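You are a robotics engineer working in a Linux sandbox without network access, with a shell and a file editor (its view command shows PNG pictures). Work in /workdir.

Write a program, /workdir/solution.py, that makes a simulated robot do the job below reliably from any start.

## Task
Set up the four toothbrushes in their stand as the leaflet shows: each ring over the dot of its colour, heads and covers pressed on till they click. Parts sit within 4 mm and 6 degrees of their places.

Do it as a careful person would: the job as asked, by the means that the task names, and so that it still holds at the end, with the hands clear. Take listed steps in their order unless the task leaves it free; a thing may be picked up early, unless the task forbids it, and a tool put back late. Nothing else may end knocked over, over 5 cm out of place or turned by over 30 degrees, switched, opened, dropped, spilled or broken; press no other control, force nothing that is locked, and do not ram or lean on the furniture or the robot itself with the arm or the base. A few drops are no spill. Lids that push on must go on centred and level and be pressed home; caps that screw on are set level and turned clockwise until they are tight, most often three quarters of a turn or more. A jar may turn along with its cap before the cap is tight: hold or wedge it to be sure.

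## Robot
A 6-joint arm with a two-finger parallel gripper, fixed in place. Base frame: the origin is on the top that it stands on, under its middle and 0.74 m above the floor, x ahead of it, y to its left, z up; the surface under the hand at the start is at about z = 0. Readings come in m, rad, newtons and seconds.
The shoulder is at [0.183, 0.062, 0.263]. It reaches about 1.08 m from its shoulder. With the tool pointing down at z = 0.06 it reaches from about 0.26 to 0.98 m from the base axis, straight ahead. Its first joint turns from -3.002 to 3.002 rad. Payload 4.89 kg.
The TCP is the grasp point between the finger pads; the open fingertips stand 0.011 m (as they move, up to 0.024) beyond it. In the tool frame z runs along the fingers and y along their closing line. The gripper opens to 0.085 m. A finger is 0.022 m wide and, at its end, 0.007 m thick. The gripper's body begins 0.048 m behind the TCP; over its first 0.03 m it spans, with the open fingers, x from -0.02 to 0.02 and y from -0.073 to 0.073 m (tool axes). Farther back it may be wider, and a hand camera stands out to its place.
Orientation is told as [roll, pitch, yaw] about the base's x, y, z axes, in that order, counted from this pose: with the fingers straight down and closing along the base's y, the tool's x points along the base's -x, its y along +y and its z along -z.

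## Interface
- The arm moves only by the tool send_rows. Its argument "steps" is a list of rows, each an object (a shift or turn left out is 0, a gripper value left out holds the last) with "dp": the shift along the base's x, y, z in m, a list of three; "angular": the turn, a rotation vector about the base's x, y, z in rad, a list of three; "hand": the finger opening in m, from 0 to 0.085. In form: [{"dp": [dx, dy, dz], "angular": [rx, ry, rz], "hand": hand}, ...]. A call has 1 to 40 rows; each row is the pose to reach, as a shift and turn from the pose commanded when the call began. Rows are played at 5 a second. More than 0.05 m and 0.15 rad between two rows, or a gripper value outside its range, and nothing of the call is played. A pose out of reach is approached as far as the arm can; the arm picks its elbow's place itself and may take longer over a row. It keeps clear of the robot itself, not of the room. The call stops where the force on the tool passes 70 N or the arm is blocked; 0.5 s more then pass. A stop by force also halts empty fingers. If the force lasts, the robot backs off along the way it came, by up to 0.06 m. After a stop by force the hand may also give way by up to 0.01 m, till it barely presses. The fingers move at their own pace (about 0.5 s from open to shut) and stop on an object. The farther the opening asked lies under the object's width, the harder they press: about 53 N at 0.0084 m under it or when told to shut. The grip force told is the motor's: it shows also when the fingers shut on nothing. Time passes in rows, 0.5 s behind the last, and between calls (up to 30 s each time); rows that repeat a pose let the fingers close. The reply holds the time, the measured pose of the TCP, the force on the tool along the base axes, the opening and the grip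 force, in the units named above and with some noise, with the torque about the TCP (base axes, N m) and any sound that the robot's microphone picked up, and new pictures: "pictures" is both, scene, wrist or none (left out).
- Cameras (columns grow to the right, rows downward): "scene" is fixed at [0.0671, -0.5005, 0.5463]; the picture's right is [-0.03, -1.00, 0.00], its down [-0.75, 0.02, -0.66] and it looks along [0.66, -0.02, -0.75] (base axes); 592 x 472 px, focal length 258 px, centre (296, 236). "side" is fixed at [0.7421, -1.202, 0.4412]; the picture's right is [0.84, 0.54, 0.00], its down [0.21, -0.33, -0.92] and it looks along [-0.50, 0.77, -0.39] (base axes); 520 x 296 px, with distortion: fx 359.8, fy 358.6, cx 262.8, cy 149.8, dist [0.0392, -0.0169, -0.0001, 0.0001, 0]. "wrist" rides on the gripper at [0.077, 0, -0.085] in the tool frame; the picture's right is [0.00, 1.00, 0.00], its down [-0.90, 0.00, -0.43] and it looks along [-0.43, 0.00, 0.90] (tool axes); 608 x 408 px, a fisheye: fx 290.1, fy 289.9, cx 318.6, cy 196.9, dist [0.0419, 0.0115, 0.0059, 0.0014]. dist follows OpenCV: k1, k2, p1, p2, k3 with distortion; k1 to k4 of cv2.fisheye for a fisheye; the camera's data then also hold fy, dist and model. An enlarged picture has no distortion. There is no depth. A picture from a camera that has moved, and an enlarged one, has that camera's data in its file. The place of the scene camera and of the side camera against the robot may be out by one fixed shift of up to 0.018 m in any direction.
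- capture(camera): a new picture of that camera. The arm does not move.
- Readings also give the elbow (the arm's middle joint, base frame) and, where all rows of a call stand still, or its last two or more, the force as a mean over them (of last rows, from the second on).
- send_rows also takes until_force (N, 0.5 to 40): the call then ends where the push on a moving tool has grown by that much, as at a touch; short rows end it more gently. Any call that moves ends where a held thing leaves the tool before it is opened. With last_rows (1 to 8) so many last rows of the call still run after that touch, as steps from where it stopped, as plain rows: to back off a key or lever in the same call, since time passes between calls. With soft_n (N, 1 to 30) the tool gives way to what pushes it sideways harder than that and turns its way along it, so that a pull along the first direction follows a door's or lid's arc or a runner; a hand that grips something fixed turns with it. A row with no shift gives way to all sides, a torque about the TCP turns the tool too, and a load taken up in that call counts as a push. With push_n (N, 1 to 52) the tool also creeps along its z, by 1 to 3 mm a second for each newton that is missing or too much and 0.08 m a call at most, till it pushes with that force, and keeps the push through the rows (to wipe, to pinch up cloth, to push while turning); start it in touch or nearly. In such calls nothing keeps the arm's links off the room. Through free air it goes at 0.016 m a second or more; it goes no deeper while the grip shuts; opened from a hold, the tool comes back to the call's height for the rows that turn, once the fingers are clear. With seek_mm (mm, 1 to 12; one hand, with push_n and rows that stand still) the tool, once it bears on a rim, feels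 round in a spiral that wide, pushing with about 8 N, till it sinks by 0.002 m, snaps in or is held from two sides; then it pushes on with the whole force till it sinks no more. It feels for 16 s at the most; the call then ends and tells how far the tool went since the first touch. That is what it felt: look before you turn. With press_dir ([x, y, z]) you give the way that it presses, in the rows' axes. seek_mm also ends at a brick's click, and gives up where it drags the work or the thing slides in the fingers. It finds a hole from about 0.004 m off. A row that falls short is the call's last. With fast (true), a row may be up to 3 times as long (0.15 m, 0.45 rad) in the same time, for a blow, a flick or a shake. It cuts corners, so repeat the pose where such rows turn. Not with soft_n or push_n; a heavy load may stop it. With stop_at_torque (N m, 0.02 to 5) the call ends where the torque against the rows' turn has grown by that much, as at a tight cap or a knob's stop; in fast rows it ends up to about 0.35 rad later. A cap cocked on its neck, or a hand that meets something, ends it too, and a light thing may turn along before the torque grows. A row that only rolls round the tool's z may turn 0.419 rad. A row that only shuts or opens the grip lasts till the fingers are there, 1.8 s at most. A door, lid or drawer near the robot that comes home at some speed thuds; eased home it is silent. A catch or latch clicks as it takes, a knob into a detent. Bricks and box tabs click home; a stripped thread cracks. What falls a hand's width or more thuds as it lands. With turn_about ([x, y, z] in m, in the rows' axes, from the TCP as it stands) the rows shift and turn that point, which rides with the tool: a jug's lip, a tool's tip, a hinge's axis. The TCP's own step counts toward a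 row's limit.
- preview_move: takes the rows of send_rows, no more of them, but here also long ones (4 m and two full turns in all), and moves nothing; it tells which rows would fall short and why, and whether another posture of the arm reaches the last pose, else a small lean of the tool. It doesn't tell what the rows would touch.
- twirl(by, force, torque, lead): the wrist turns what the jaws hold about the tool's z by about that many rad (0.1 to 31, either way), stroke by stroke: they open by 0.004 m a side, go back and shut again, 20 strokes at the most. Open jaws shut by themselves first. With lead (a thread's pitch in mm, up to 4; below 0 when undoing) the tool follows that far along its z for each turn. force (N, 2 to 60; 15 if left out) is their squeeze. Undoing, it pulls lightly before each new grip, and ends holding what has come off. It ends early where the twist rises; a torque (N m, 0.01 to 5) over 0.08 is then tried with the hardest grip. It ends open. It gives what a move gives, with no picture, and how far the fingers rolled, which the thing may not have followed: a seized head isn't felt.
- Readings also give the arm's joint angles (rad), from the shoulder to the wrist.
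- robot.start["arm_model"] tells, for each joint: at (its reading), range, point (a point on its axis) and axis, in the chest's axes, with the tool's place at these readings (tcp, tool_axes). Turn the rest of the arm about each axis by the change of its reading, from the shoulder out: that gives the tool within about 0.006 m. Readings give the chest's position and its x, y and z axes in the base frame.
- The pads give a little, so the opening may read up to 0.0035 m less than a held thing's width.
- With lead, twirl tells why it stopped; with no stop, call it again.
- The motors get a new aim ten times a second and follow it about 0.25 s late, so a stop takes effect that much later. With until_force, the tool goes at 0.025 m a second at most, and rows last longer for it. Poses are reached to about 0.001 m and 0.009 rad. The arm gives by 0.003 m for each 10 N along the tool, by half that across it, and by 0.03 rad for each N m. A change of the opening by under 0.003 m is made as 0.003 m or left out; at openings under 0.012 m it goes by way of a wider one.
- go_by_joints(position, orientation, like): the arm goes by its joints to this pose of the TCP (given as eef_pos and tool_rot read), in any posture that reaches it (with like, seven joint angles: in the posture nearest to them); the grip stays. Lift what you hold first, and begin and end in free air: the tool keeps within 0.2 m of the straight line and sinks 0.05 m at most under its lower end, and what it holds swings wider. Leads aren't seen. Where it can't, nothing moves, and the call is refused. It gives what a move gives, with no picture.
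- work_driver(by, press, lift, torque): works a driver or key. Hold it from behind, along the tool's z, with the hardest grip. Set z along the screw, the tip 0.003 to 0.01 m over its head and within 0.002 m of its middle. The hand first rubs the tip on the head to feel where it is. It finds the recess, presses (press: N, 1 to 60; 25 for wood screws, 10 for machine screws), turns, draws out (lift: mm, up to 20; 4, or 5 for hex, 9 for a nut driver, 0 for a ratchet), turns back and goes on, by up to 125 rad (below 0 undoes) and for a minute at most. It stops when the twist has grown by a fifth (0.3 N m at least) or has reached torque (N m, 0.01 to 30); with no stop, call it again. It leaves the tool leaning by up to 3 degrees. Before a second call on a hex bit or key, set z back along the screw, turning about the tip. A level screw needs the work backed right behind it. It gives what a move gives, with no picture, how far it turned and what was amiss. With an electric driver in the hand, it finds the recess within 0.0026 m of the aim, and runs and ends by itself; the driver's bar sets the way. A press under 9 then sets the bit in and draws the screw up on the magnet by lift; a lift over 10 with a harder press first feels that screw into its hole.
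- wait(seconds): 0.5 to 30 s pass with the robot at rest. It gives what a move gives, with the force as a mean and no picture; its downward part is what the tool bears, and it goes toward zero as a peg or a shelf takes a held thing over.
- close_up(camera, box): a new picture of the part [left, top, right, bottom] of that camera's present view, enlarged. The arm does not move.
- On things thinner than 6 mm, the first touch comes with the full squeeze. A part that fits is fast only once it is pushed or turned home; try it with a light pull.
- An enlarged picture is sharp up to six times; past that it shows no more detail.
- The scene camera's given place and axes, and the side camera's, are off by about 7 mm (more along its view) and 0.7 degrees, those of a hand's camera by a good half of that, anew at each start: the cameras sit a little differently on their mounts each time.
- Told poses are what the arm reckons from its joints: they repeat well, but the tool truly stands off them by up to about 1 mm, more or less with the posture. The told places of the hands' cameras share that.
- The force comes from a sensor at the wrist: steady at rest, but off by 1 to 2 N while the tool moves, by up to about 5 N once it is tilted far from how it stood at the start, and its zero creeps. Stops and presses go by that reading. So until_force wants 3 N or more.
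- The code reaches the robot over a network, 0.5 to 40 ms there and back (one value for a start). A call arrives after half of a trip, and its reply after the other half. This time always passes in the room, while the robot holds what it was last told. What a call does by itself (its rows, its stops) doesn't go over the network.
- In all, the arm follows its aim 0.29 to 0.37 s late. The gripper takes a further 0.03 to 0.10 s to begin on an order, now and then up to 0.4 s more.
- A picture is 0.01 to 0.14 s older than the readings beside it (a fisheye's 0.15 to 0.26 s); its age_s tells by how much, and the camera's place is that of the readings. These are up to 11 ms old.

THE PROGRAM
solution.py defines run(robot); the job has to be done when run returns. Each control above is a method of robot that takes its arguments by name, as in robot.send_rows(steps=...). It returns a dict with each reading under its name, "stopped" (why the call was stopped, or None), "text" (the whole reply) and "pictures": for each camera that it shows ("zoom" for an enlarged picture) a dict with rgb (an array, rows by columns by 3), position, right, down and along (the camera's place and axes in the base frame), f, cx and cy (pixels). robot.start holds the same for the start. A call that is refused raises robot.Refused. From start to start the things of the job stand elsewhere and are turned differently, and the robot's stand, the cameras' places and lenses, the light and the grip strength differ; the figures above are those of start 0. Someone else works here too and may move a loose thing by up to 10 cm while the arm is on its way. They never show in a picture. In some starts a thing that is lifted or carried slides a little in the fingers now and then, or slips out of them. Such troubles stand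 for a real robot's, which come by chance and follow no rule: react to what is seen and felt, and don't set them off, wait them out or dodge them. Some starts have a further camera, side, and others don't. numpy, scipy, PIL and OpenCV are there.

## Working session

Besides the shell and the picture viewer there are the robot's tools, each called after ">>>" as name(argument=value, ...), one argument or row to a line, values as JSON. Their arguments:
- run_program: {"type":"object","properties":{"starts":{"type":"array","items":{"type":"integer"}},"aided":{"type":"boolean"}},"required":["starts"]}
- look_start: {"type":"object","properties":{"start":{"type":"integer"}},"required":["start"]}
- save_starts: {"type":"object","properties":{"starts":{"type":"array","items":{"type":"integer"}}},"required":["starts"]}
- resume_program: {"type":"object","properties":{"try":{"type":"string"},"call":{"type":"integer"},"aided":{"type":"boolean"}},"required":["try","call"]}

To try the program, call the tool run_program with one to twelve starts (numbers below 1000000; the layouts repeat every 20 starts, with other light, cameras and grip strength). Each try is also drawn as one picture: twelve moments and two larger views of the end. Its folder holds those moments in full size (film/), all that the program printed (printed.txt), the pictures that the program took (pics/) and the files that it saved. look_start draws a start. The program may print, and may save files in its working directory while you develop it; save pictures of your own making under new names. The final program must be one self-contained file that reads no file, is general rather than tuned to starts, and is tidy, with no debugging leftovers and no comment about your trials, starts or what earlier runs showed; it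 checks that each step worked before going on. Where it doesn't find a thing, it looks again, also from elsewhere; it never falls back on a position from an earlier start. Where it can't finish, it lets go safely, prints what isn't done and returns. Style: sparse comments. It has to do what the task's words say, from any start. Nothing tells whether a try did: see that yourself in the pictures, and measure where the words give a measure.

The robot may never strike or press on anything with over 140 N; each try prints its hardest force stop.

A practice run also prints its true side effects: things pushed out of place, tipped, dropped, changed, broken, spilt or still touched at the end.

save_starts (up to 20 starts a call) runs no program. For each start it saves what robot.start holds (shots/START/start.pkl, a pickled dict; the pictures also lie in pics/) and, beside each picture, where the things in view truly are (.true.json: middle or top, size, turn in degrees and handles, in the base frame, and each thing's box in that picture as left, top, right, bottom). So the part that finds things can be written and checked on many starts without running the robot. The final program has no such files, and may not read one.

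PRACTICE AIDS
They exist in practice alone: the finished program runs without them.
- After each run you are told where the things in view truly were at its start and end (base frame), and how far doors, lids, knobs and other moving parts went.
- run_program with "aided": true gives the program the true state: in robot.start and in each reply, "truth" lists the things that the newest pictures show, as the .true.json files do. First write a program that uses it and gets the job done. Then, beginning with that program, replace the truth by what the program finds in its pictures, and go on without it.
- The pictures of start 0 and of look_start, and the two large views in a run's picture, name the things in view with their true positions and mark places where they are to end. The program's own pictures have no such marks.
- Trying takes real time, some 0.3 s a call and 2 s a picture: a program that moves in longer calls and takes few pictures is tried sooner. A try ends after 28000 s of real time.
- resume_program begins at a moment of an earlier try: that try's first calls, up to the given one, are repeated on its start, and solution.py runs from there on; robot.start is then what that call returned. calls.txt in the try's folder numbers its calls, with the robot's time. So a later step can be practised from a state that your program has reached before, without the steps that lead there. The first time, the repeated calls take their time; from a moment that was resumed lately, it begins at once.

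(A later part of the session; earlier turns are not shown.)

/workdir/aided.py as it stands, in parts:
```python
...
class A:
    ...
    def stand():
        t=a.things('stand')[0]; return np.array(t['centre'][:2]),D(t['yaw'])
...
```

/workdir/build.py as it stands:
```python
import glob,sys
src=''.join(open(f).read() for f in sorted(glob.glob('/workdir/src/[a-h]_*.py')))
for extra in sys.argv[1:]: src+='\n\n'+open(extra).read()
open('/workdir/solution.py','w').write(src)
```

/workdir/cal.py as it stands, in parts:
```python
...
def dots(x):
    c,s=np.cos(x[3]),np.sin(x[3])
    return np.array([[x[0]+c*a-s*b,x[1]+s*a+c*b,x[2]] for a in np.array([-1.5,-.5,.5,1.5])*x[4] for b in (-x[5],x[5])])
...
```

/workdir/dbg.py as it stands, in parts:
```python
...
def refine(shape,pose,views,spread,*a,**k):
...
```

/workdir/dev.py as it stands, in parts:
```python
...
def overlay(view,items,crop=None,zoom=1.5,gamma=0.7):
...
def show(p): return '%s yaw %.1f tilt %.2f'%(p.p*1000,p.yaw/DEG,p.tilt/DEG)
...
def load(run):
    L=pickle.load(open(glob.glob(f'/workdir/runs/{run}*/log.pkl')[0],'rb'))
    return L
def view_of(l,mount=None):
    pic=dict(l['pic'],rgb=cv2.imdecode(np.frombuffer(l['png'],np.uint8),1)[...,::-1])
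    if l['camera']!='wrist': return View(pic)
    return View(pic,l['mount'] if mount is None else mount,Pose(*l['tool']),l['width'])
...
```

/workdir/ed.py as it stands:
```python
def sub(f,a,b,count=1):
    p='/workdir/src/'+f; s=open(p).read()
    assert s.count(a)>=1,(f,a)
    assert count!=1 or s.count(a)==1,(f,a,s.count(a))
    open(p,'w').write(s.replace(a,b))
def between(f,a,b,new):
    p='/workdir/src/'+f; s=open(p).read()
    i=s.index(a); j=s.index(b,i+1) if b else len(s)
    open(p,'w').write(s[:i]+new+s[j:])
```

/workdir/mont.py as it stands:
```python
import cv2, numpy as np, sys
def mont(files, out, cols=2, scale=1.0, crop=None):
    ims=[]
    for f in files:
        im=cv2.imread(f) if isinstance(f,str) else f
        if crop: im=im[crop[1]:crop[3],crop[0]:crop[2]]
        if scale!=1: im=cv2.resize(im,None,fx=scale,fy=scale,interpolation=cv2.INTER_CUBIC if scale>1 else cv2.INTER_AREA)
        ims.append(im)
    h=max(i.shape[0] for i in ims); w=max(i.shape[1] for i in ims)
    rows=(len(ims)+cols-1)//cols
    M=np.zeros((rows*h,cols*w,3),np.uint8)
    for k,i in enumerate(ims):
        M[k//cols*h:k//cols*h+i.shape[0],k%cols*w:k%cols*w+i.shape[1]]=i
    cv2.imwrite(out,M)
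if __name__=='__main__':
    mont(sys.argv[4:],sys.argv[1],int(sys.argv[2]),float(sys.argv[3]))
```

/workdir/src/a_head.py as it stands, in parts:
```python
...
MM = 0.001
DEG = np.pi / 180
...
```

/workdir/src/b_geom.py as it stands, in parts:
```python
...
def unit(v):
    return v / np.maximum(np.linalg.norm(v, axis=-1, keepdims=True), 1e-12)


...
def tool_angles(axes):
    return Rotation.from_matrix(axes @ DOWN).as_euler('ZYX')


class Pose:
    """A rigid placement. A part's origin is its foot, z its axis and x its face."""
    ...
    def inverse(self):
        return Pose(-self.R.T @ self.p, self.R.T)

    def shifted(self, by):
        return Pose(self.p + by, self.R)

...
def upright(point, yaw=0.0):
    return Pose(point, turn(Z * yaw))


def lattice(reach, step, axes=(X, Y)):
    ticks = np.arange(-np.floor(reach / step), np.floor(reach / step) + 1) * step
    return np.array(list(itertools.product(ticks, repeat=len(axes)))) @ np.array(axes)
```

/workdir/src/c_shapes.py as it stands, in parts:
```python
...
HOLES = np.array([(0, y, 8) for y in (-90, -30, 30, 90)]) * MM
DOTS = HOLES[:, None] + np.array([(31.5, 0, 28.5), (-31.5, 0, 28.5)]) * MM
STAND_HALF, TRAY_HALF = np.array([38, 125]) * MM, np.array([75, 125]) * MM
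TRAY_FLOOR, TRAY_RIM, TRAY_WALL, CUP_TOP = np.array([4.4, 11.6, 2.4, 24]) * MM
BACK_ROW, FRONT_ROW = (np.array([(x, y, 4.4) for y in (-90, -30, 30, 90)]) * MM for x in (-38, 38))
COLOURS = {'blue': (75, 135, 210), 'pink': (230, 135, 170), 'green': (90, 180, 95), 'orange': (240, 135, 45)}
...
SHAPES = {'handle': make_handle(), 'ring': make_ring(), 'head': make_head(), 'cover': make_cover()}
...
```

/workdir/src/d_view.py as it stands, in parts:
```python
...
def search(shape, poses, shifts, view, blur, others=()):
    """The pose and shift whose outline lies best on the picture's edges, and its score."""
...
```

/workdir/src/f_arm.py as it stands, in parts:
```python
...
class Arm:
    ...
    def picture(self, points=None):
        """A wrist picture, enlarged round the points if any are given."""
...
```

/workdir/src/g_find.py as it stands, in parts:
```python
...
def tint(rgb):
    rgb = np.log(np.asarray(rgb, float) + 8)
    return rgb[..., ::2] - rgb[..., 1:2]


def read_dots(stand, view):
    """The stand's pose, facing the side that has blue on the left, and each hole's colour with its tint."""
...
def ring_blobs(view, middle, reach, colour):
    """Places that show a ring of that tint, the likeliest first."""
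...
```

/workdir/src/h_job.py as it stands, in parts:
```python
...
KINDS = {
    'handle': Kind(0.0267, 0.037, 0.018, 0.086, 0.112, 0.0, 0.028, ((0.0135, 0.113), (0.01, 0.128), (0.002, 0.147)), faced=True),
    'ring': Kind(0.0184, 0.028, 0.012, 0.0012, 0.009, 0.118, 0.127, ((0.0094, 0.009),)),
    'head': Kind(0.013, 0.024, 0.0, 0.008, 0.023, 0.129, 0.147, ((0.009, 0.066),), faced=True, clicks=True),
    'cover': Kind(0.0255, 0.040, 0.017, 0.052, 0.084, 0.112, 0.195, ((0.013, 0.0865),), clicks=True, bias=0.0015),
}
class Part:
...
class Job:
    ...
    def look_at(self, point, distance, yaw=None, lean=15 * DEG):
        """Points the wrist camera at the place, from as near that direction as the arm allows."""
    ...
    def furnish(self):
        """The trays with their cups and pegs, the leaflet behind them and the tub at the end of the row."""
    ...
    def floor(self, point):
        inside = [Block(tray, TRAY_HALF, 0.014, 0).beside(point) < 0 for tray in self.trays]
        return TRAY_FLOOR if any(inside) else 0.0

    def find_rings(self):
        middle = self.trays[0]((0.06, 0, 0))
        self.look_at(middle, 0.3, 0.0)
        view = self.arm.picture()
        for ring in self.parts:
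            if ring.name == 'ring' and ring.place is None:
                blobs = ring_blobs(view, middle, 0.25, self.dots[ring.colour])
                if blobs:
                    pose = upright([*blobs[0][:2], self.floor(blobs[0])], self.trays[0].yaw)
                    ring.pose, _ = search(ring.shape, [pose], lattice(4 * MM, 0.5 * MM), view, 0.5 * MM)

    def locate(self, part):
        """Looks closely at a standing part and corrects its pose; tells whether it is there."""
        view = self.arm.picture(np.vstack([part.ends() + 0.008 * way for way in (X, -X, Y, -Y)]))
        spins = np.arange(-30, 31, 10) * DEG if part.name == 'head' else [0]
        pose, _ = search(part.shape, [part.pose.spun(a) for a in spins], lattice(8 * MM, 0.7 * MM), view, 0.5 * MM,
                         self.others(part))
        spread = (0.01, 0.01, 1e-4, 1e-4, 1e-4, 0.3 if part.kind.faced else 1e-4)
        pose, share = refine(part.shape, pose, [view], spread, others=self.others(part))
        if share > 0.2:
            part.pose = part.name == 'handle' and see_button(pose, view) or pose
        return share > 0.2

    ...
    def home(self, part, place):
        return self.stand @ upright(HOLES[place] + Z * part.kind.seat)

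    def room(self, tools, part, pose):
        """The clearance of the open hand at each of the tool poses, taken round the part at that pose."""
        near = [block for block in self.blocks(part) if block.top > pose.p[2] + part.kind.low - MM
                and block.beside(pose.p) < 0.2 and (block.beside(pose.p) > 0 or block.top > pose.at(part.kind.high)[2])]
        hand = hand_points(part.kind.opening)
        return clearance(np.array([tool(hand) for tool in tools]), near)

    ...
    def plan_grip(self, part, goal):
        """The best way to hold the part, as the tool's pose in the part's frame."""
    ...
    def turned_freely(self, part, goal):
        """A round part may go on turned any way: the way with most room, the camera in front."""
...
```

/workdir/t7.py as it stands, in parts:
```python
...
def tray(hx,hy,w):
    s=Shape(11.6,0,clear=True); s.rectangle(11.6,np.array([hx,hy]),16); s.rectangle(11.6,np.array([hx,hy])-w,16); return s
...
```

```bash
cd /workdir && cat > plan.py <<'E'
from dev import *
import json,sys,time
class Fake:
    def __init__(s,n): s.start=pickle.load(open(f'/workdir/shots/{n}/start.pkl','rb'))
    def preview_move(s,steps): return {'text':'ok'}
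def job_of(n):
    j=Job(Fake(n)); T={}
    for cam in ('scene','wrist','side'):
        try:
            for t in json.load(open(f'/workdir/shots/{n}/pics/000_{cam}.true.json'))['things']: T[(t['name'],*t['centre'])]=t
        except FileNotFoundError: pass
    T=list(T.values()); get=lambda k:[t for t in T if k in t['name']]
    st=get('stand')[0]; j.stand=upright(np.array(st['centre'])*(1,1,0),(st['yaw']-90)*DEG)
    j.dots={c:tint(np.array(v)) for c,v in COLOURS.items()}
    for k,x in (('handle',0.038),('head',-0.038)):
        f=upright(np.mean([t['centre'] for t in get(k)],0)*(1,1,0),(get(k)[0]['yaw']-90)*DEG); j.trays.append(f.shifted(f.R[:,0]*x))
    j.parts=[Part(name,tray@upright(slot)) for name,tray,row in (('handle',j.trays[0],BACK_ROW),('head',j.trays[1],FRONT_ROW),('cover',j.trays[1],BACK_ROW)) for slot in row]
    for c in COLOURS:
        p=np.array(get(c)[0]['centre']); j.parts.append(Part('ring',upright([*p[:2],j.floor(p)],j.trays[0].yaw),c))
    j.furnish(); return j
if __name__=='__main__':
  for n in map(int,sys.argv[1:]) if sys.argv[1:] else range(20):
    j=job_of(n); out=[]
    for name in KINDS:
        for place,colour in enumerate(j.dots):
            free=[p for p in j.parts if p.name==name and p.place is None and p.colour in (None,colour)]
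            part=min(free,key=lambda p:np.linalg.norm(p.pose.p-j.stand.p)); goal=j.home(part,place)
            try:
                g=j.plan_grip(part,goal); a=tool_angles(g.R)/DEG
                s='%s%d:%d/%d/%d r%.0f'%(name[0].upper() if name=='handle' else name[0],place,round(a[0]),round(a[1]),round(g.inverse()(Z*(part.kind.low+part.kind.high)/2)[0]*1000),min(99,j.room([part.pose@g],part,part.pose)[0]*1000))
                j.held,j.in_hand=part,g.inverse()
                if not part.kind.faced: goal=j.turned_freely(part,goal)
                s+=',%.0f'%min(99,j.room([goal@g],part,goal)[0]*1000)
            except Trouble as e: s='%s%d:FAIL(%s)'%(name,place,str(e)[:12])
            out.append(s); j.held=None; part.pose,part.place=j.home(part,place),place
    print(n,' '.join(out))
E
time python3 plan.py
```

```text
0 H0:180/0/0 r7,99 H1:180/0/0 r8,8 H2:180/0/0 r7,7 H3:180/0/3 r28,8 r0:180/0/0 r36,4 r1:135/0/6 r14,4 r2:180/0/0 r11,4 r3:180/0/6 r5,4 h0:180/0/0 r7,26 h1:180/0/0 r7,7 h2:180/0/0 r7,7 h3:180/0/0 r14,7 c0:-135/0/0 r16,20 c1:-135/0/0 r16,16 c2:150/0/-6 r11,14 c3:180/-12/0 r99,20
1 H0:180/0/0 r7,99 H1:180/0/0 r8,7 H2:180/0/0 r7,8 H3:135/12/-1 r34,20 r0:180/0/0 r14,4 r1:135/12/0 r10,4 r2:180/0/0 r11,4 r3:180/0/0 r18,4 h0:180/0/0 r7,26 h1:180/0/0 r7,7 h2:180/0/0 r7,7 h3:180/0/0 r14,7 c0:-135/0/0 r16,20 c1:-135/0/0 r16,16 c2:-135/0/0 r16,16 c3:180/-12/0 r99,20
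2 H0:150/0/0 r9,34 H1:180/0/0 r8,7 H2:180/0/0 r7,8 H3:180/12/-1 r28,8 r0:180/0/3 r7,4 r1:150/12/0 r9,4 r2:180/0/0 r11,4 r3:180/0/0 r24,4 h0:150/0/0 r7,26 h1:180/0/0 r7,7 h2:180/0/0 r7,7 h3:180/0/0 r14,7 c0:-135/0/0 r16,20 c1:-135/0/0 r16,16 c2:-135/0/0 r16,16 c3:180/0/0 r99,16
3 H0:180/0/0 r7,99 H1:180/0/0 r7,7 H2:180/0/0 r7,8 H3:180/0/0 r28,7 r0:180/0/0 r29,4 r1:-135/0/0 r9,4 r2:180/0/0 r11,4 r3:180/0/0 r30,4 h0:180/0/0 r7,26 h1:180/0/0 r7,7 h2:180/0/0 r7,7 h3:180/0/0 r14,7 c0:-135/0/0 r16,20 c1:-135/0/0 r16,16 c2:-135/0/0 r16,16 c3:180/0/0 r99,16
4 H0:180/0/0 r7,99 H1:180/0/0 r8,7 H2:135/0/3 r19,19 H3:150/22/-2 r34,16 r0:180/12/0 r10,4 r1:150/22/-3 r8,4 r2:180/0/0 r11,4 r3:180/12/0 r8,4 h0:180/0/0 r7,26 h1:180/0/0 r7,7 h2:180/0/0 r7,7 h3:180/0/0 r14,7 c0:-135/0/0 r16,20 c1:-135/0/0 r16,16 c2:-135/0/0 r16,16 c3:180/0/0 r99,16
5 H0:180/0/0 r7,99 H1:180/0/0 r8,7 H2:180/0/0 r7,8 H3:150/22/-2 r34,16 r0:165/12/0 r19,4 r1:120/12/0 r12,4 r2:180/0/0 r11,4 r3:180/0/0 r28,4 h0:180/0/0 r7,26 h1:180/0/0 r7,7 h2:180/0/0 r7,7 h3:180/0/0 r14,7 c0:-135/0/0 r16,20 c1:-135/0/0 r16,16 c2:-135/0/0 r16,16 c3:180/0/0 r99,16
6 H0:180/0/0 r7,99 H1:180/0/0 r8,7 H2:150/0/3 r9,9 H3:150/22/-2 r34,16 r0:180/0/0 r16,4 r1:150/22/-3 r8,4 r2:180/0/0 r11,4 r3:150/0/6 r13,4 h0:180/0/0 r7,26 h1:180/0/0 r7,7 h2:180/0/0 r7,7 h3:180/0/0 r14,7 c0:-135/0/0 r16,20 c1:-135/0/0 r16,16 c2:-135/0/0 r16,16 c3:180/0/0 r99,16
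7 H0:180/0/0 r7,99 H1:180/0/0 r8,7 H2:135/0/3 r19,19 H3:135/22/-2 r37,18 r0:150/0/3 r18,4 r1:150/22/-3 r8,4 r2:180/0/0 r11,4 r3:180/0/0 r24,4 h0:180/0/0 r7,26 h1:180/0/0 r7,7 h2:180/0/0 r7,7 h3:180/0/0 r14,7 c0:-135/0/0 r16,20 c1:-135/0/0 r16,16 c2:-135/0/0 r16,16 c3:180/0/0 r99,16
8 H0:180/0/0 r7,99 H1:180/0/0 r8,7 H2:180/0/0 r7,8 H3:180/12/-1 r28,8 r0:180/0/0 r24,4 r1:150/12/0 r9,4 r2:180/0/0 r11,4 r3:180/0/0 r34,4 h0:180/0/0 r7,26 h1:180/0/0 r7,7 h2:180/0/0 r7,7 h3:180/0/0 r14,7 c0:-135/0/0 r16,20 c1:-135/0/0 r16,16 c2:-135/0/0 r16,16 c3:180/0/0 r99,16
9 H0:180/0/0 r7,99 H1:180/0/0 r8,7 H2:180/0/0 r7,8 H3:180/12/-1 r28,8 r0:180/0/0 r14,4 r1:150/12/0 r9,4 r2:180/0/0 r11,4 r3:180/0/0 r34,4 h0:180/0/0 r7,26 h1:180/0/0 r7,7 h2:180/0/0 r7,7 h3:180/0/0 r14,7 c0:-135/0/0 r16,20 c1:-135/0/0 r16,16 c2:-135/0/0 r16,16 c3:180/0/0 r99,16
10 H0:180/0/0 r7,84 H1:180/0/0 r8,7 H2:180/0/0 r7,8 H3:180/12/-1 r28,8 r0:180/0/6 r7,4 r1:150/12/0 r9,4 r2:180/0/0 r11,4 r3:180/0/0 r24,4 h0:180/0/0 r7,26 h1:180/0/0 r7,7 h2:180/0/0 r7,7 h3:180/0/0 r14,7 c0:-135/0/0 r16,20 c1:-135/0/0 r16,16 c2:-135/0/0 r16,16 c3:180/0/0 r99,16
11 H0:150/0/0 r9,47 H1:150/0/0 r9,9 H2:180/0/0 r7,7 H3:180/0/0 r27,8 r0:180/0/6 r6,4 r1:150/12/0 r9,4 r2:180/0/0 r11,4 r3:180/0/6 r8,4 h0:150/0/0 r7,26 h1:150/0/0 r7,7 h2:180/0/0 r7,7 h3:180/0/0 r14,7 c0:-135/0/0 r16,20 c1:-135/0/0 r16,16 c2:-135/0/0 r16,16 c3:180/0/0 r99,16
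12 H0:180/0/0 r7,99 H1:180/0/0 r8,7 H2:180/0/0 r7,7 H3:180/0/3 r28,8 r0:180/0/-6 r8,4 r1:135/0/6 r14,4 r2:180/0/0 r11,4 r3:180/0/0 r34,4 h0:180/0/0 r7,26 h1:180/0/0 r7,7 h2:180/0/0 r7,7 h3:180/0/0 r14,7 c0:-135/0/0 r16,20 c1:-135/0/0 r16,16 c2:-135/0/0 r16,16 c3:180/-12/0 r99,20
13 H0:180/0/0 r7,99 H1:180/0/0 r8,8 H2:180/0/0 r7,7 H3:150/22/-2 r34,16 r0:180/0/0 r24,4 r1:120/12/0 r11,4 r2:180/0/0 r11,4 r3:180/0/0 r31,4 h0:180/0/0 r7,26 h1:180/0/0 r7,7 h2:180/0/0 r7,7 h3:180/0/0 r14,7 c0:-135/0/0 r16,20 c1:-135/0/0 r16,16 c2:-135/0/0 r16,16 c3:180/-12/0 r99,20
14 H0:180/0/0 r7,99 H1:180/0/0 r8,7 H2:135/0/3 r19,19 H3:150/22/-2 r34,16 r0:180/12/0 r26,4 r1:150/22/-3 r8,4 r2:180/0/0 r11,4 r3:180/0/0 r8,4 h0:180/0/0 r7,26 h1:180/0/0 r7,7 h2:180/0/0 r7,7 h3:180/0/0 r14,7 c0:-135/0/0 r16,20 c1:-135/0/0 r16,16 c2:-135/0/0 r16,16 c3:180/0/0 r99,16
15 H0:180/0/0 r7,99 H1:180/0/0 r7,7 H2:180/0/0 r7,8 H3:180/0/0 r27,7 r0:180/0/6 r6,4 r1:-135/0/0 r10,4 r2:180/0/0 r10,4 r3:180/0/-6 r7,4 h0:180/0/0 r7,26 h1:180/0/0 r7,7 h2:180/0/0 r7,7 h3:180/0/0 r14,7 c0:-135/0/0 r16,20 c1:-135/0/0 r16,16 c2:150/0/-3 r9,13 c3:180/-12/0 r99,12
16 H0:180/0/0 r7,60 H1:180/0/0 r7,7 H2:180/0/0 r7,7 H3:165/12/-1 r30,7 r0:180/0/-3 r6,4 r1:150/12/0 r9,4 r2:180/0/0 r10,4 r3:180/0/0 r30,4 h0:180/0/0 r7,26 h1:180/0/0 r7,7 h2:180/0/0 r7,7 h3:180/0/0 r14,7 c0:-135/0/0 r16,20 c1:-135/0/0 r16,16 c2:-135/0/0 r16,16 c3:180/0/0 r99,16
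17 H0:180/0/0 r7,99 H1:180/0/0 r7,8 H2:180/0/0 r7,7 H3:180/0/0 r28,7 r0:180/0/0 r19,4 r1:135/0/6 r14,4 r2:180/0/0 r10,4 r3:180/0/3 r6,4 h0:180/0/0 r7,26 h1:180/0/0 r7,7 h2:180/0/0 r7,7 h3:180/0/0 r14,7 c0:-135/0/0 r16,20 c1:-135/0/0 r16,16 c2:-135/0/0 r16,16 c3:180/0/0 r99,16
18 H0:150/0/0 r9,48 H1:150/0/0 r9,9 H2:150/0/0 r9,9 H3:180/0/0 r28,8 r0:-150/0/0 r10,4 r1:-135/0/0 r9,4 r2:180/0/0 r11,4 r3:180/0/0 r40,4 h0:150/0/0 r7,26 h1:150/0/0 r7,7 h2:-150/0/0 r7,7 h3:180/0/0 r14,7 c0:-135/0/0 r16,20 c1:-135/0/0 r16,16 c2:-135/0/0 r16,16 c3:180/-12/0 r99,20
19 H0:180/0/0 r7,99 H1:180/0/0 r8,7 H2:180/0/0 r7,7 H3:180/12/-1 r28,8 r0:180/0/0 r14,4 r1:150/12/0 r9,4 r2:180/0/0 r11,4 r3:180/0/0 r12,4 h0:180/0/0 r7,26 h1:180/0/0 r7,7 h2:180/0/0 r7,7 h3:180/0/0 r14,7 c0:-135/0/0 r16,20 c1:-135/0/0 r16,16 c2:-135/0/0 r16,16 c3:180/0/0 r99,16
real	1m40.150s
user	1m35.231s
sys	0m4.114s
```

```bash
cd /workdir && grep -n -A3 find_rings runs/015_start0/trace.txt; cat > t6.py <<'E'
from dev import *
L=load('015')
i=[k for k,l in enumerate(L) if l['n']==80][0]; v=view_of(L[i])
st=Pose(*L[5]['fits'][0][1:3]); st,dots=read_dots(st,view_of(L[5])); print(dots)
items=[]
for c in dots:
    b=ring_blobs(v,np.array([0.345,-0.79,0]),0.25,dots[c]); print(c,np.array(b)*1000)
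    p,s=search(SHAPES['ring'],[upright([*b[0][:2],0.0044])],lattice(4*MM,.5*MM),v,.5*MM); print(show(p),s); items.append((SHAPES['ring'],p))
cv2.imwrite('v/a.png',overlay(v,items,zoom=2.5))
E
python3 t6.py
```

```text
181: 78   > find_rings
182- 79    . 21 rows [ 386.8 -790.8  198.6] F [-1.2 -0.6 -0.4] w 85.3  
183- 80    picture 26
184- 80   > pick bluering
{'blue': array([-0.56,  0.4 ]), 'pink': array([0.46, 0.16]), 'green': array([-0.57, -0.59]), 'orange': array([ 0.55, -0.96])}
blue [[ 408. -815.   10.]]
[ 408.5 -815.     4.4] yaw 0.0 tilt 0.00 0.8688597842721391
pink [[ 323. -880.   10.]]
[ 322.5 -881.     4.4] yaw 0.0 tilt 0.00 0.8665311338569242
green [[ 323. -700.   10.]]
[ 323.  -699.5    4.4] yaw 0.0 tilt 0.00 0.7581550277648554
orange [[ 280. -541.   10.]
 [ 347. -816.   10.]]
[ 281.5 -544.5    4.4] yaw 0.0 tilt 0.00 0.6458311844657583
```

View /workdir/v/a.png

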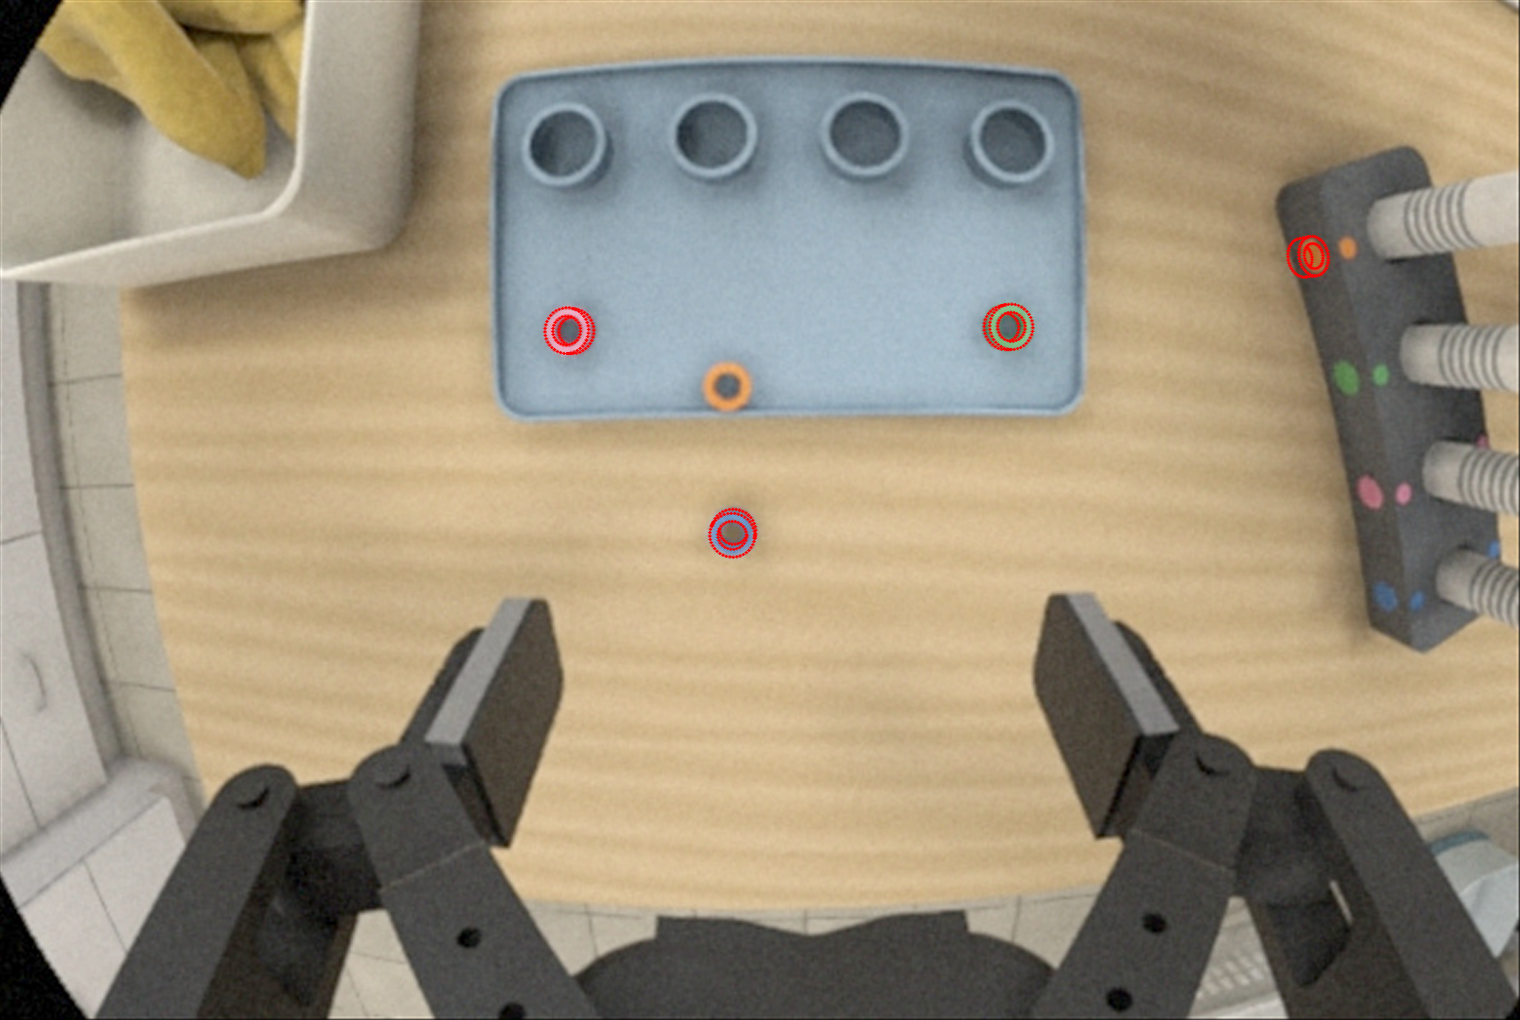

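```bash
cd /workdir && python3 - <<'E'
from ed import *
sub('c_shapes.py','STAND_HALF, TRAY_HALF','SIDE_DOTS = HOLES[:, None] + np.array([(38, 0, 10), (-38, 0, 10)]) * MM\nSTAND_HALF, TRAY_HALF')
between('h_job.py','    def find_rings','    def locate','''    def find_rings(self):
        middle = self.trays[0]((0.06, 0, 0))
        self.look_at(middle, 0.3, 0.0)
        view = self.arm.picture()
        dots = unit(self.stand(np.vstack([DOTS, SIDE_DOTS]).reshape(-1, 3)) - view.pose.p)
        for ring in self.parts:
            if ring.name == 'ring' and ring.place is None:
                fits = [search(ring.shape, [upright([*blob[:2], self.floor(blob)], self.trays[0].yaw)],
                               lattice(4 * MM, 0.5 * MM), view, 0.5 * MM)
                        for blob in ring_blobs(view, middle, 0.25, self.dots[ring.colour])
                        if np.linalg.norm(dots - unit(blob - view.pose.p), axis=1).min() > 0.025]
                if fits:
                    ring.pose = max(fits, key=lambda fit: fit[1])[0]

''')
E
python3 build.py dbg.py && python3 -c "import solution"
```

```text
(no output)
```

>>> run_program(
  starts=[0],
  aided=true,
)

```text
start 0: the program ran to its end; ended at 225 s after 143 calls; force stops 0; side effects: tb handle0 is still touched; picture: runs/016_start0/film.png
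truly, at the start (base frame, m): toothbrush stand middle [0.351, -0.481, 0.018], turned -157.0 degrees; toothbrush handle middle [0.247, -0.88, 0.078], turned 90.0 degrees; blue marker ring middle [0.409, -0.815, 0.004], turned 111.0 degrees; toothbrush handle middle [0.247, -0.82, 0.078], turned 90.0 degrees; pink marker ring middle [0.323, -0.88, 0.008], turned 90.0 degrees; toothbrush handle middle [0.247, -0.76, 0.078], turned 90.0 degrees; green marker ring middle [0.323, -0.7, 0.008], turned 90.0 degrees; toothbrush handle middle [0.247, -0.7, 0.078], turned 90.0 degrees; orange marker ring middle [0.348, -0.815, 0.008], turned -17.0 degrees; sonic brush head middle [0.324, -0.3, 0.037], turned 90.0 degrees; travel cover middle [0.247, -0.3, 0.047], turned 90.0 degrees; sonic brush head middle [0.324, -0.24, 0.037], turned 90.0 degrees; travel cover middle [0.247, -0.24, 0.047], turned 90.0 degrees; sonic brush head middle [0.324, -0.18, 0.037], turned 90.0 degrees; travel cover middle [0.247, -0.18, 0.047], turned 90.0 degrees; sonic brush head middle [0.324, -0.12, 0.037], turned 90.0 degrees
truly, at the end (base frame, m): toothbrush stand middle [0.351, -0.481, 0.018], turned -157.0 degrees; toothbrush handle middle [0.27, -0.518, 0.107], turned -155.0 degrees; blue marker ring middle [0.409, -0.815, 0.004], turned 111.0 degrees; toothbrush handle middle [0.324, -0.493, 0.082], turned -158.0 degrees; pink marker ring middle [0.323, -0.88, 0.008], turned 90.0 degrees; toothbrush handle middle [0.379, -0.469, 0.082], turned -158.0 degrees; green marker ring middle [0.323, -0.7, 0.008], turned 90.0 degrees; toothbrush handle middle [0.434, -0.446, 0.082], turned -158.0 degrees; orange marker ring middle [0.347, -0.815, 0.008], turned -17.0 degrees; sonic brush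 head middle [0.324, -0.3, 0.037], turned 90.0 degrees; travel cover middle [0.247, -0.3, 0.047], turned 90.0 degrees; sonic brush head middle [0.324, -0.24, 0.037], turned 90.0 degrees; travel cover middle [0.247, -0.24, 0.047], turned 90.0 degrees; sonic brush head middle [0.324, -0.18, 0.037], turned 90.0 degrees; travel cover middle [0.247, -0.18, 0.047], turned 90.0 degrees; sonic brush head middle [0.324, -0.12, 0.037], turned 90.0 degrees
st recent call last):
  File "solution.py", line 1209, in run
    try: _run(_Robot(robot))
         ~~~~^^^^^^^^^^^^^^^
  File "solution.py", line 1138, in run
    Job(robot).work()
    ~~~~~~~~~~~~~~~^^
  File "solution.py", line 1196, in g
    out=f(s,*a,**k)
  File "solution.py", line 1133, in work
    self.put(part, place)
    ~~~~~~~~^^^^^^^^^^^^^
  File "solution.py", line 1196, in g
    out=f(s,*a,**k)
  File "solution.py", line 1076, in put
    self.enter(part, goal, depth)
    ~~~~~~~~~~^^^^^^^^^^^^^^^^^^^
  File "solution.py", line 1196, in g
    out=f(s,*a,**k)
  File "solution.py", line 1106, in enter
    raise Trouble('it would not go in')
<run_path>.Trouble: it would not go in

real 247 s, cpu 10 s, pictures 28
```

```bash
cd /workdir && cut -c1-170 runs/016_start0/trace.txt | awk '$1>=62 && $1<=100'
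```

```text
 62    picture 21
 62    > see_held 
 62     fit handle [ 323.5 -491.4   64.2] yaw 112.6 tilt 0.0 share 0.69 | err [-0.4  0.6 -0.3] yaw 0.6 (tilt 0)
 62     = 0.0005
 62    > see_target handle 2 
 62     fit stand [ 351.3 -479.8   -0.2] yaw 112.7 tilt 0.0 share 0.93 | err [0.3 1.2 0.1] yaw -0.3 (tilt 0)
 62     = [0. 0. 0.]
 62    > enter handle 0.0280
 63     . 3 rows [ 322.7 -490.9  147.2] F [-0.1 -0.6 -0.7] w 26.7  
 64     . 2 rows [ 322.7 -490.8  141.6] F [ 0.2 -0.3 -0.3] w 26.7  
 65     . 11 rows [ 322.5 -491.1  118. ] F [0.1 0.1 1.1] w 26.7  stopped in row 11: the force on the tool changed by as much as was ask
 66    picture 22
 66    > see_held 
 66     fit handle [ 323.7 -491.9    7.9] yaw 112.6 tilt 0.0 share 0.63 | err [-0.3  1.1 -0.6] yaw 0.6 (tilt 0)
 66     = 0.0005
 66    > release handle 2
 67     . 3 rows [ 322.6 -491.1  118. ] F [-0.2  0.2  0.6] w 37.5  
 68     . 5 rows [ 322.5 -491.1  193. ] F [ 0.1  0.2 -0.1] w 37.5  
 68     > locate handle
 69      picture 23
 69      fit handle [ 323.6 -491.8    7.8] yaw 112.7 tilt 0.0 share 0.63 | err [-0.4  1.2 -0.7] yaw 0.7 (tilt 0)
 69      = True
 69   > pick handle
 69    > plan_grip handle
 69     = grip [ -2.6   1.5 110. ] [150.   0.   0.]
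 70    . 26 rows [ 245.5 -879.2  188.7] F [-0.2 -0.2  0.3] w 37.5  
 70    > locate handle
 71     picture 24
 71     fit handle [ 246.7 -880.1    4.4] yaw 0.1 tilt 0.0 share 0.59 | err [-0.3 -0.1 -0.1] yaw 0.1 (tilt 0)
 71     = True
 72    . 1 rows [ 243.5 -878.4  190.1] F [ 0.  -0.3 -0.1] w 37.5  
 73    . 17 rows [ 244.2 -878.3  114.8] F [-0.4  0.   0.4] w 37.5  
 74    . 3 rows [ 244.2 -878.3  115. ] F [-0.7 -0.4  2.8] w 26.5  
 74   > put handle 3
 75    . 24 rows [ 268.4 -517.4  174.4] F [-0.2 -0.9 -0.5] w 26.5  
 76    picture 25
 76    > see_held 
 76     fit handle [ 267.  -524.3   72. ] yaw 111.8 tilt 7.1 share 0.23 | err [-0.8  0.7  6.9] yaw -1.2 (tilt 0)
 76     = 0.0165
 76    > see_target handle 3 
 76     fit stand [ 351.3 -479.2   -0.2] yaw 112.6 tilt 0.0 share 0.71 | err [0.3 1.8 0.1] yaw -0.4 (tilt 0)
 76     = [0. 0. 0.]
 77    . 5 rows [ 268.4 -519.8  166.4] F [-0.1 -0.5 -0.8] w 26.5  
 78    picture 26
 78    > see_held 
 78     fit handle [ 269.  -514.9   74. ] yaw 112.8 tilt 2.9 share 0.26 | err [-0.8  1.7 17.5] yaw -0.2 (tilt 7)
 78     = 0.0118
 78    > see_target handle 3 
 78     fit stand [ 351.4 -479.7   -0.1] yaw 112.6 tilt 0.0 share 0.94 | err [0.4 1.3 0.1] yaw -0.4 (tilt 0)
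 78     = [0. 0. 0.]
 79    NEW toothbrush handle [ 269. -516.  120.] -157.0 10
 79    . 4 rows [ 267.5 -523.8  155.3] F [ 0.8  0.6 -0.1] w 26.5  
 80    picture 27
 80    > see_held 
 80     fit handle [ 270.1 -504.7   51.6] yaw 112.0 tilt 7.6 share 0.37 | err [-0.2  1.7  4.5] yaw -1.0 (tilt 10)
 80     = 0.0192
 80    > see_target handle 3 
 80     fit stand [ 351.4 -479.8   -0.1] yaw 112.7 tilt 0.0 share 0.95 | err [0.4 1.2 0.1] yaw -0.3 (tilt 0)
 80     = [0. 0. 0.]
 80    > enter handle 0.0280
 81     . 2 rows [ 267.8 -519.9  143.1] F [-0.2 -0.5 -1.1] w 26.5  
 82     . 2 rows [ 267.5 -520.2  137.6] F [-1.2 -1.5 -0.3] w 26.5  
 83     . 11 rows [ 267.9 -520.4  118.3] F [-0.6 -0.5  0.6] w 26.5  stopped in row 9: the force on the tool changed by as much as was aske
 84     . 2 rows [ 267.5 -519.7  143.3] F [-0.3 -0.5 -1.5] w 26.5  
 85     . 2 rows [ 268.3 -519.7  143. ] F [-0.5 -0.3 -1.3] w 26.5  
 86     . 2 rows [ 268.4 -520.1  137.6] F [-1.3 -0.4 -0.5] w 26.5  
 87     . 11 rows [ 268.3 -519.9  118.5] F [-0.7 -0.2  1.2] w 26.5  stopped in row 9: the force on the tool changed by as much as was aske
 88     . 2 rows [ 269.2 -520.   143.6] F [-0.1 -1.  -1.4] w 26.5  
 89     . 2 rows [ 268.1 -518.8  143.2] F [-0.1 -0.5 -1. ] w 26.5  
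 90     . 2 rows [ 267.9 -519.2  136.4] F [-0.6 -1.2 -0.5] w 26.5  
 91     . 11 rows [ 267.9 -519.2  118.3] F [ 0.2 -0.7  0.9] w 26.5  stopped in row 9: the force on the tool changed by as much as was aske
 92     . 2 rows [ 267.9 -519.1  142.5] F [ 0.4  0.  -1.8] w 26.5  
 93     . 2 rows [ 267.7 -519.   144.2] F [-0.1 -0.3 -1. ] w 26.5  
 94     . 2 rows [ 267.6 -519.5  142.8] F [ 0.3 -0.1 -1.1] w 26.5  
 95     . 2 rows [ 267.6 -519.1  137. ] F [ 0.   0.  -0.3] w 26.5  
 96     . 11 rows [ 267.6 -518.8  118.3] F [ 0.2 -0.5  0.9] w 26.5  stopped in row 9: the force on the tool changed by as much as was aske
 97     . 2 rows [ 266.5 -519.   143. ] F [-0.1  0.  -1.2] w 26.5  
 98     . 2 rows [ 267.3 -520.2  143.3] F [ 0.1 -0.1 -1.3] w 26.5  
 99     . 2 rows [ 267.1 -519.1  143.6] F [ 0.3 -0.3 -1.1] w 26.5  
100     . 2 rows [ 267.3 -519.   137.1] F [-0.2  0.2 -0.5] w 26.5  
```

```bash
cd /workdir && cat > t6.py <<'E'
from dev import *
L=load('016'); l=L[25]; v=view_of(l); n,p,R=l['held']; pose=v.tool@Pose(p,R); sh=SHAPES[n]
ims=[overlay(v,[(sh,pose)],800),overlay(v,[(sh,Pose(*l['fits'][0][1:3]))],800)]
mont(ims,'v/a.png',2)
fr=np.array([np.cross(v.tool.R[:,1],pose.R[:,2]),v.tool.R[:,1],pose.R[:,2]]).T
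print(p*1000,search(sh,[pose],np.zeros((1,3)),v,.5*MM)[1],search(sh,[Pose(*l['fits'][0][1:3])],np.zeros((1,3)),v,.5*MM)[1])
for blur in (.3,.5,.8):
  q,s=search(sh,[pose],lattice(2.1*MM,.3*MM,fr.T),v,blur*MM); print(fr.T@(q.p-pose.p)*1000,s)
q,s=refine(sh,q,[v],(0.002, 0.001, 0.003, 0.01, 0.03,.2),frame=fr); print(fr.T@(q.p-pose.p)*1000,show(q),s)
q,s=refine(sh,pose,[v],(0.002, 0.001, 0.003, 0.01, 0.03,.2),frame=fr); print(fr.T@(q.p-pose.p)*1000,show(q),s)
E
python3 t6.py
```

```text
[  3.63   0.   110.59] 0.43536153556020896 0.49023725863677964
[0.6 0.9 0.3] 0.6775761644475683
[ 0.9  0.9 -0. ] 0.6757666432090672
[0.3 0.9 0.3] 0.6026969483296253
[0.02 1.04 0.32] [ 269.47 -514.68   64.11] yaw 112.6 tilt 0.14 0.6414236334702039
[0.34 1.06 0.12] [ 269.45 -515.     63.92] yaw 112.4 tilt 0.49 0.3035341228432785
```

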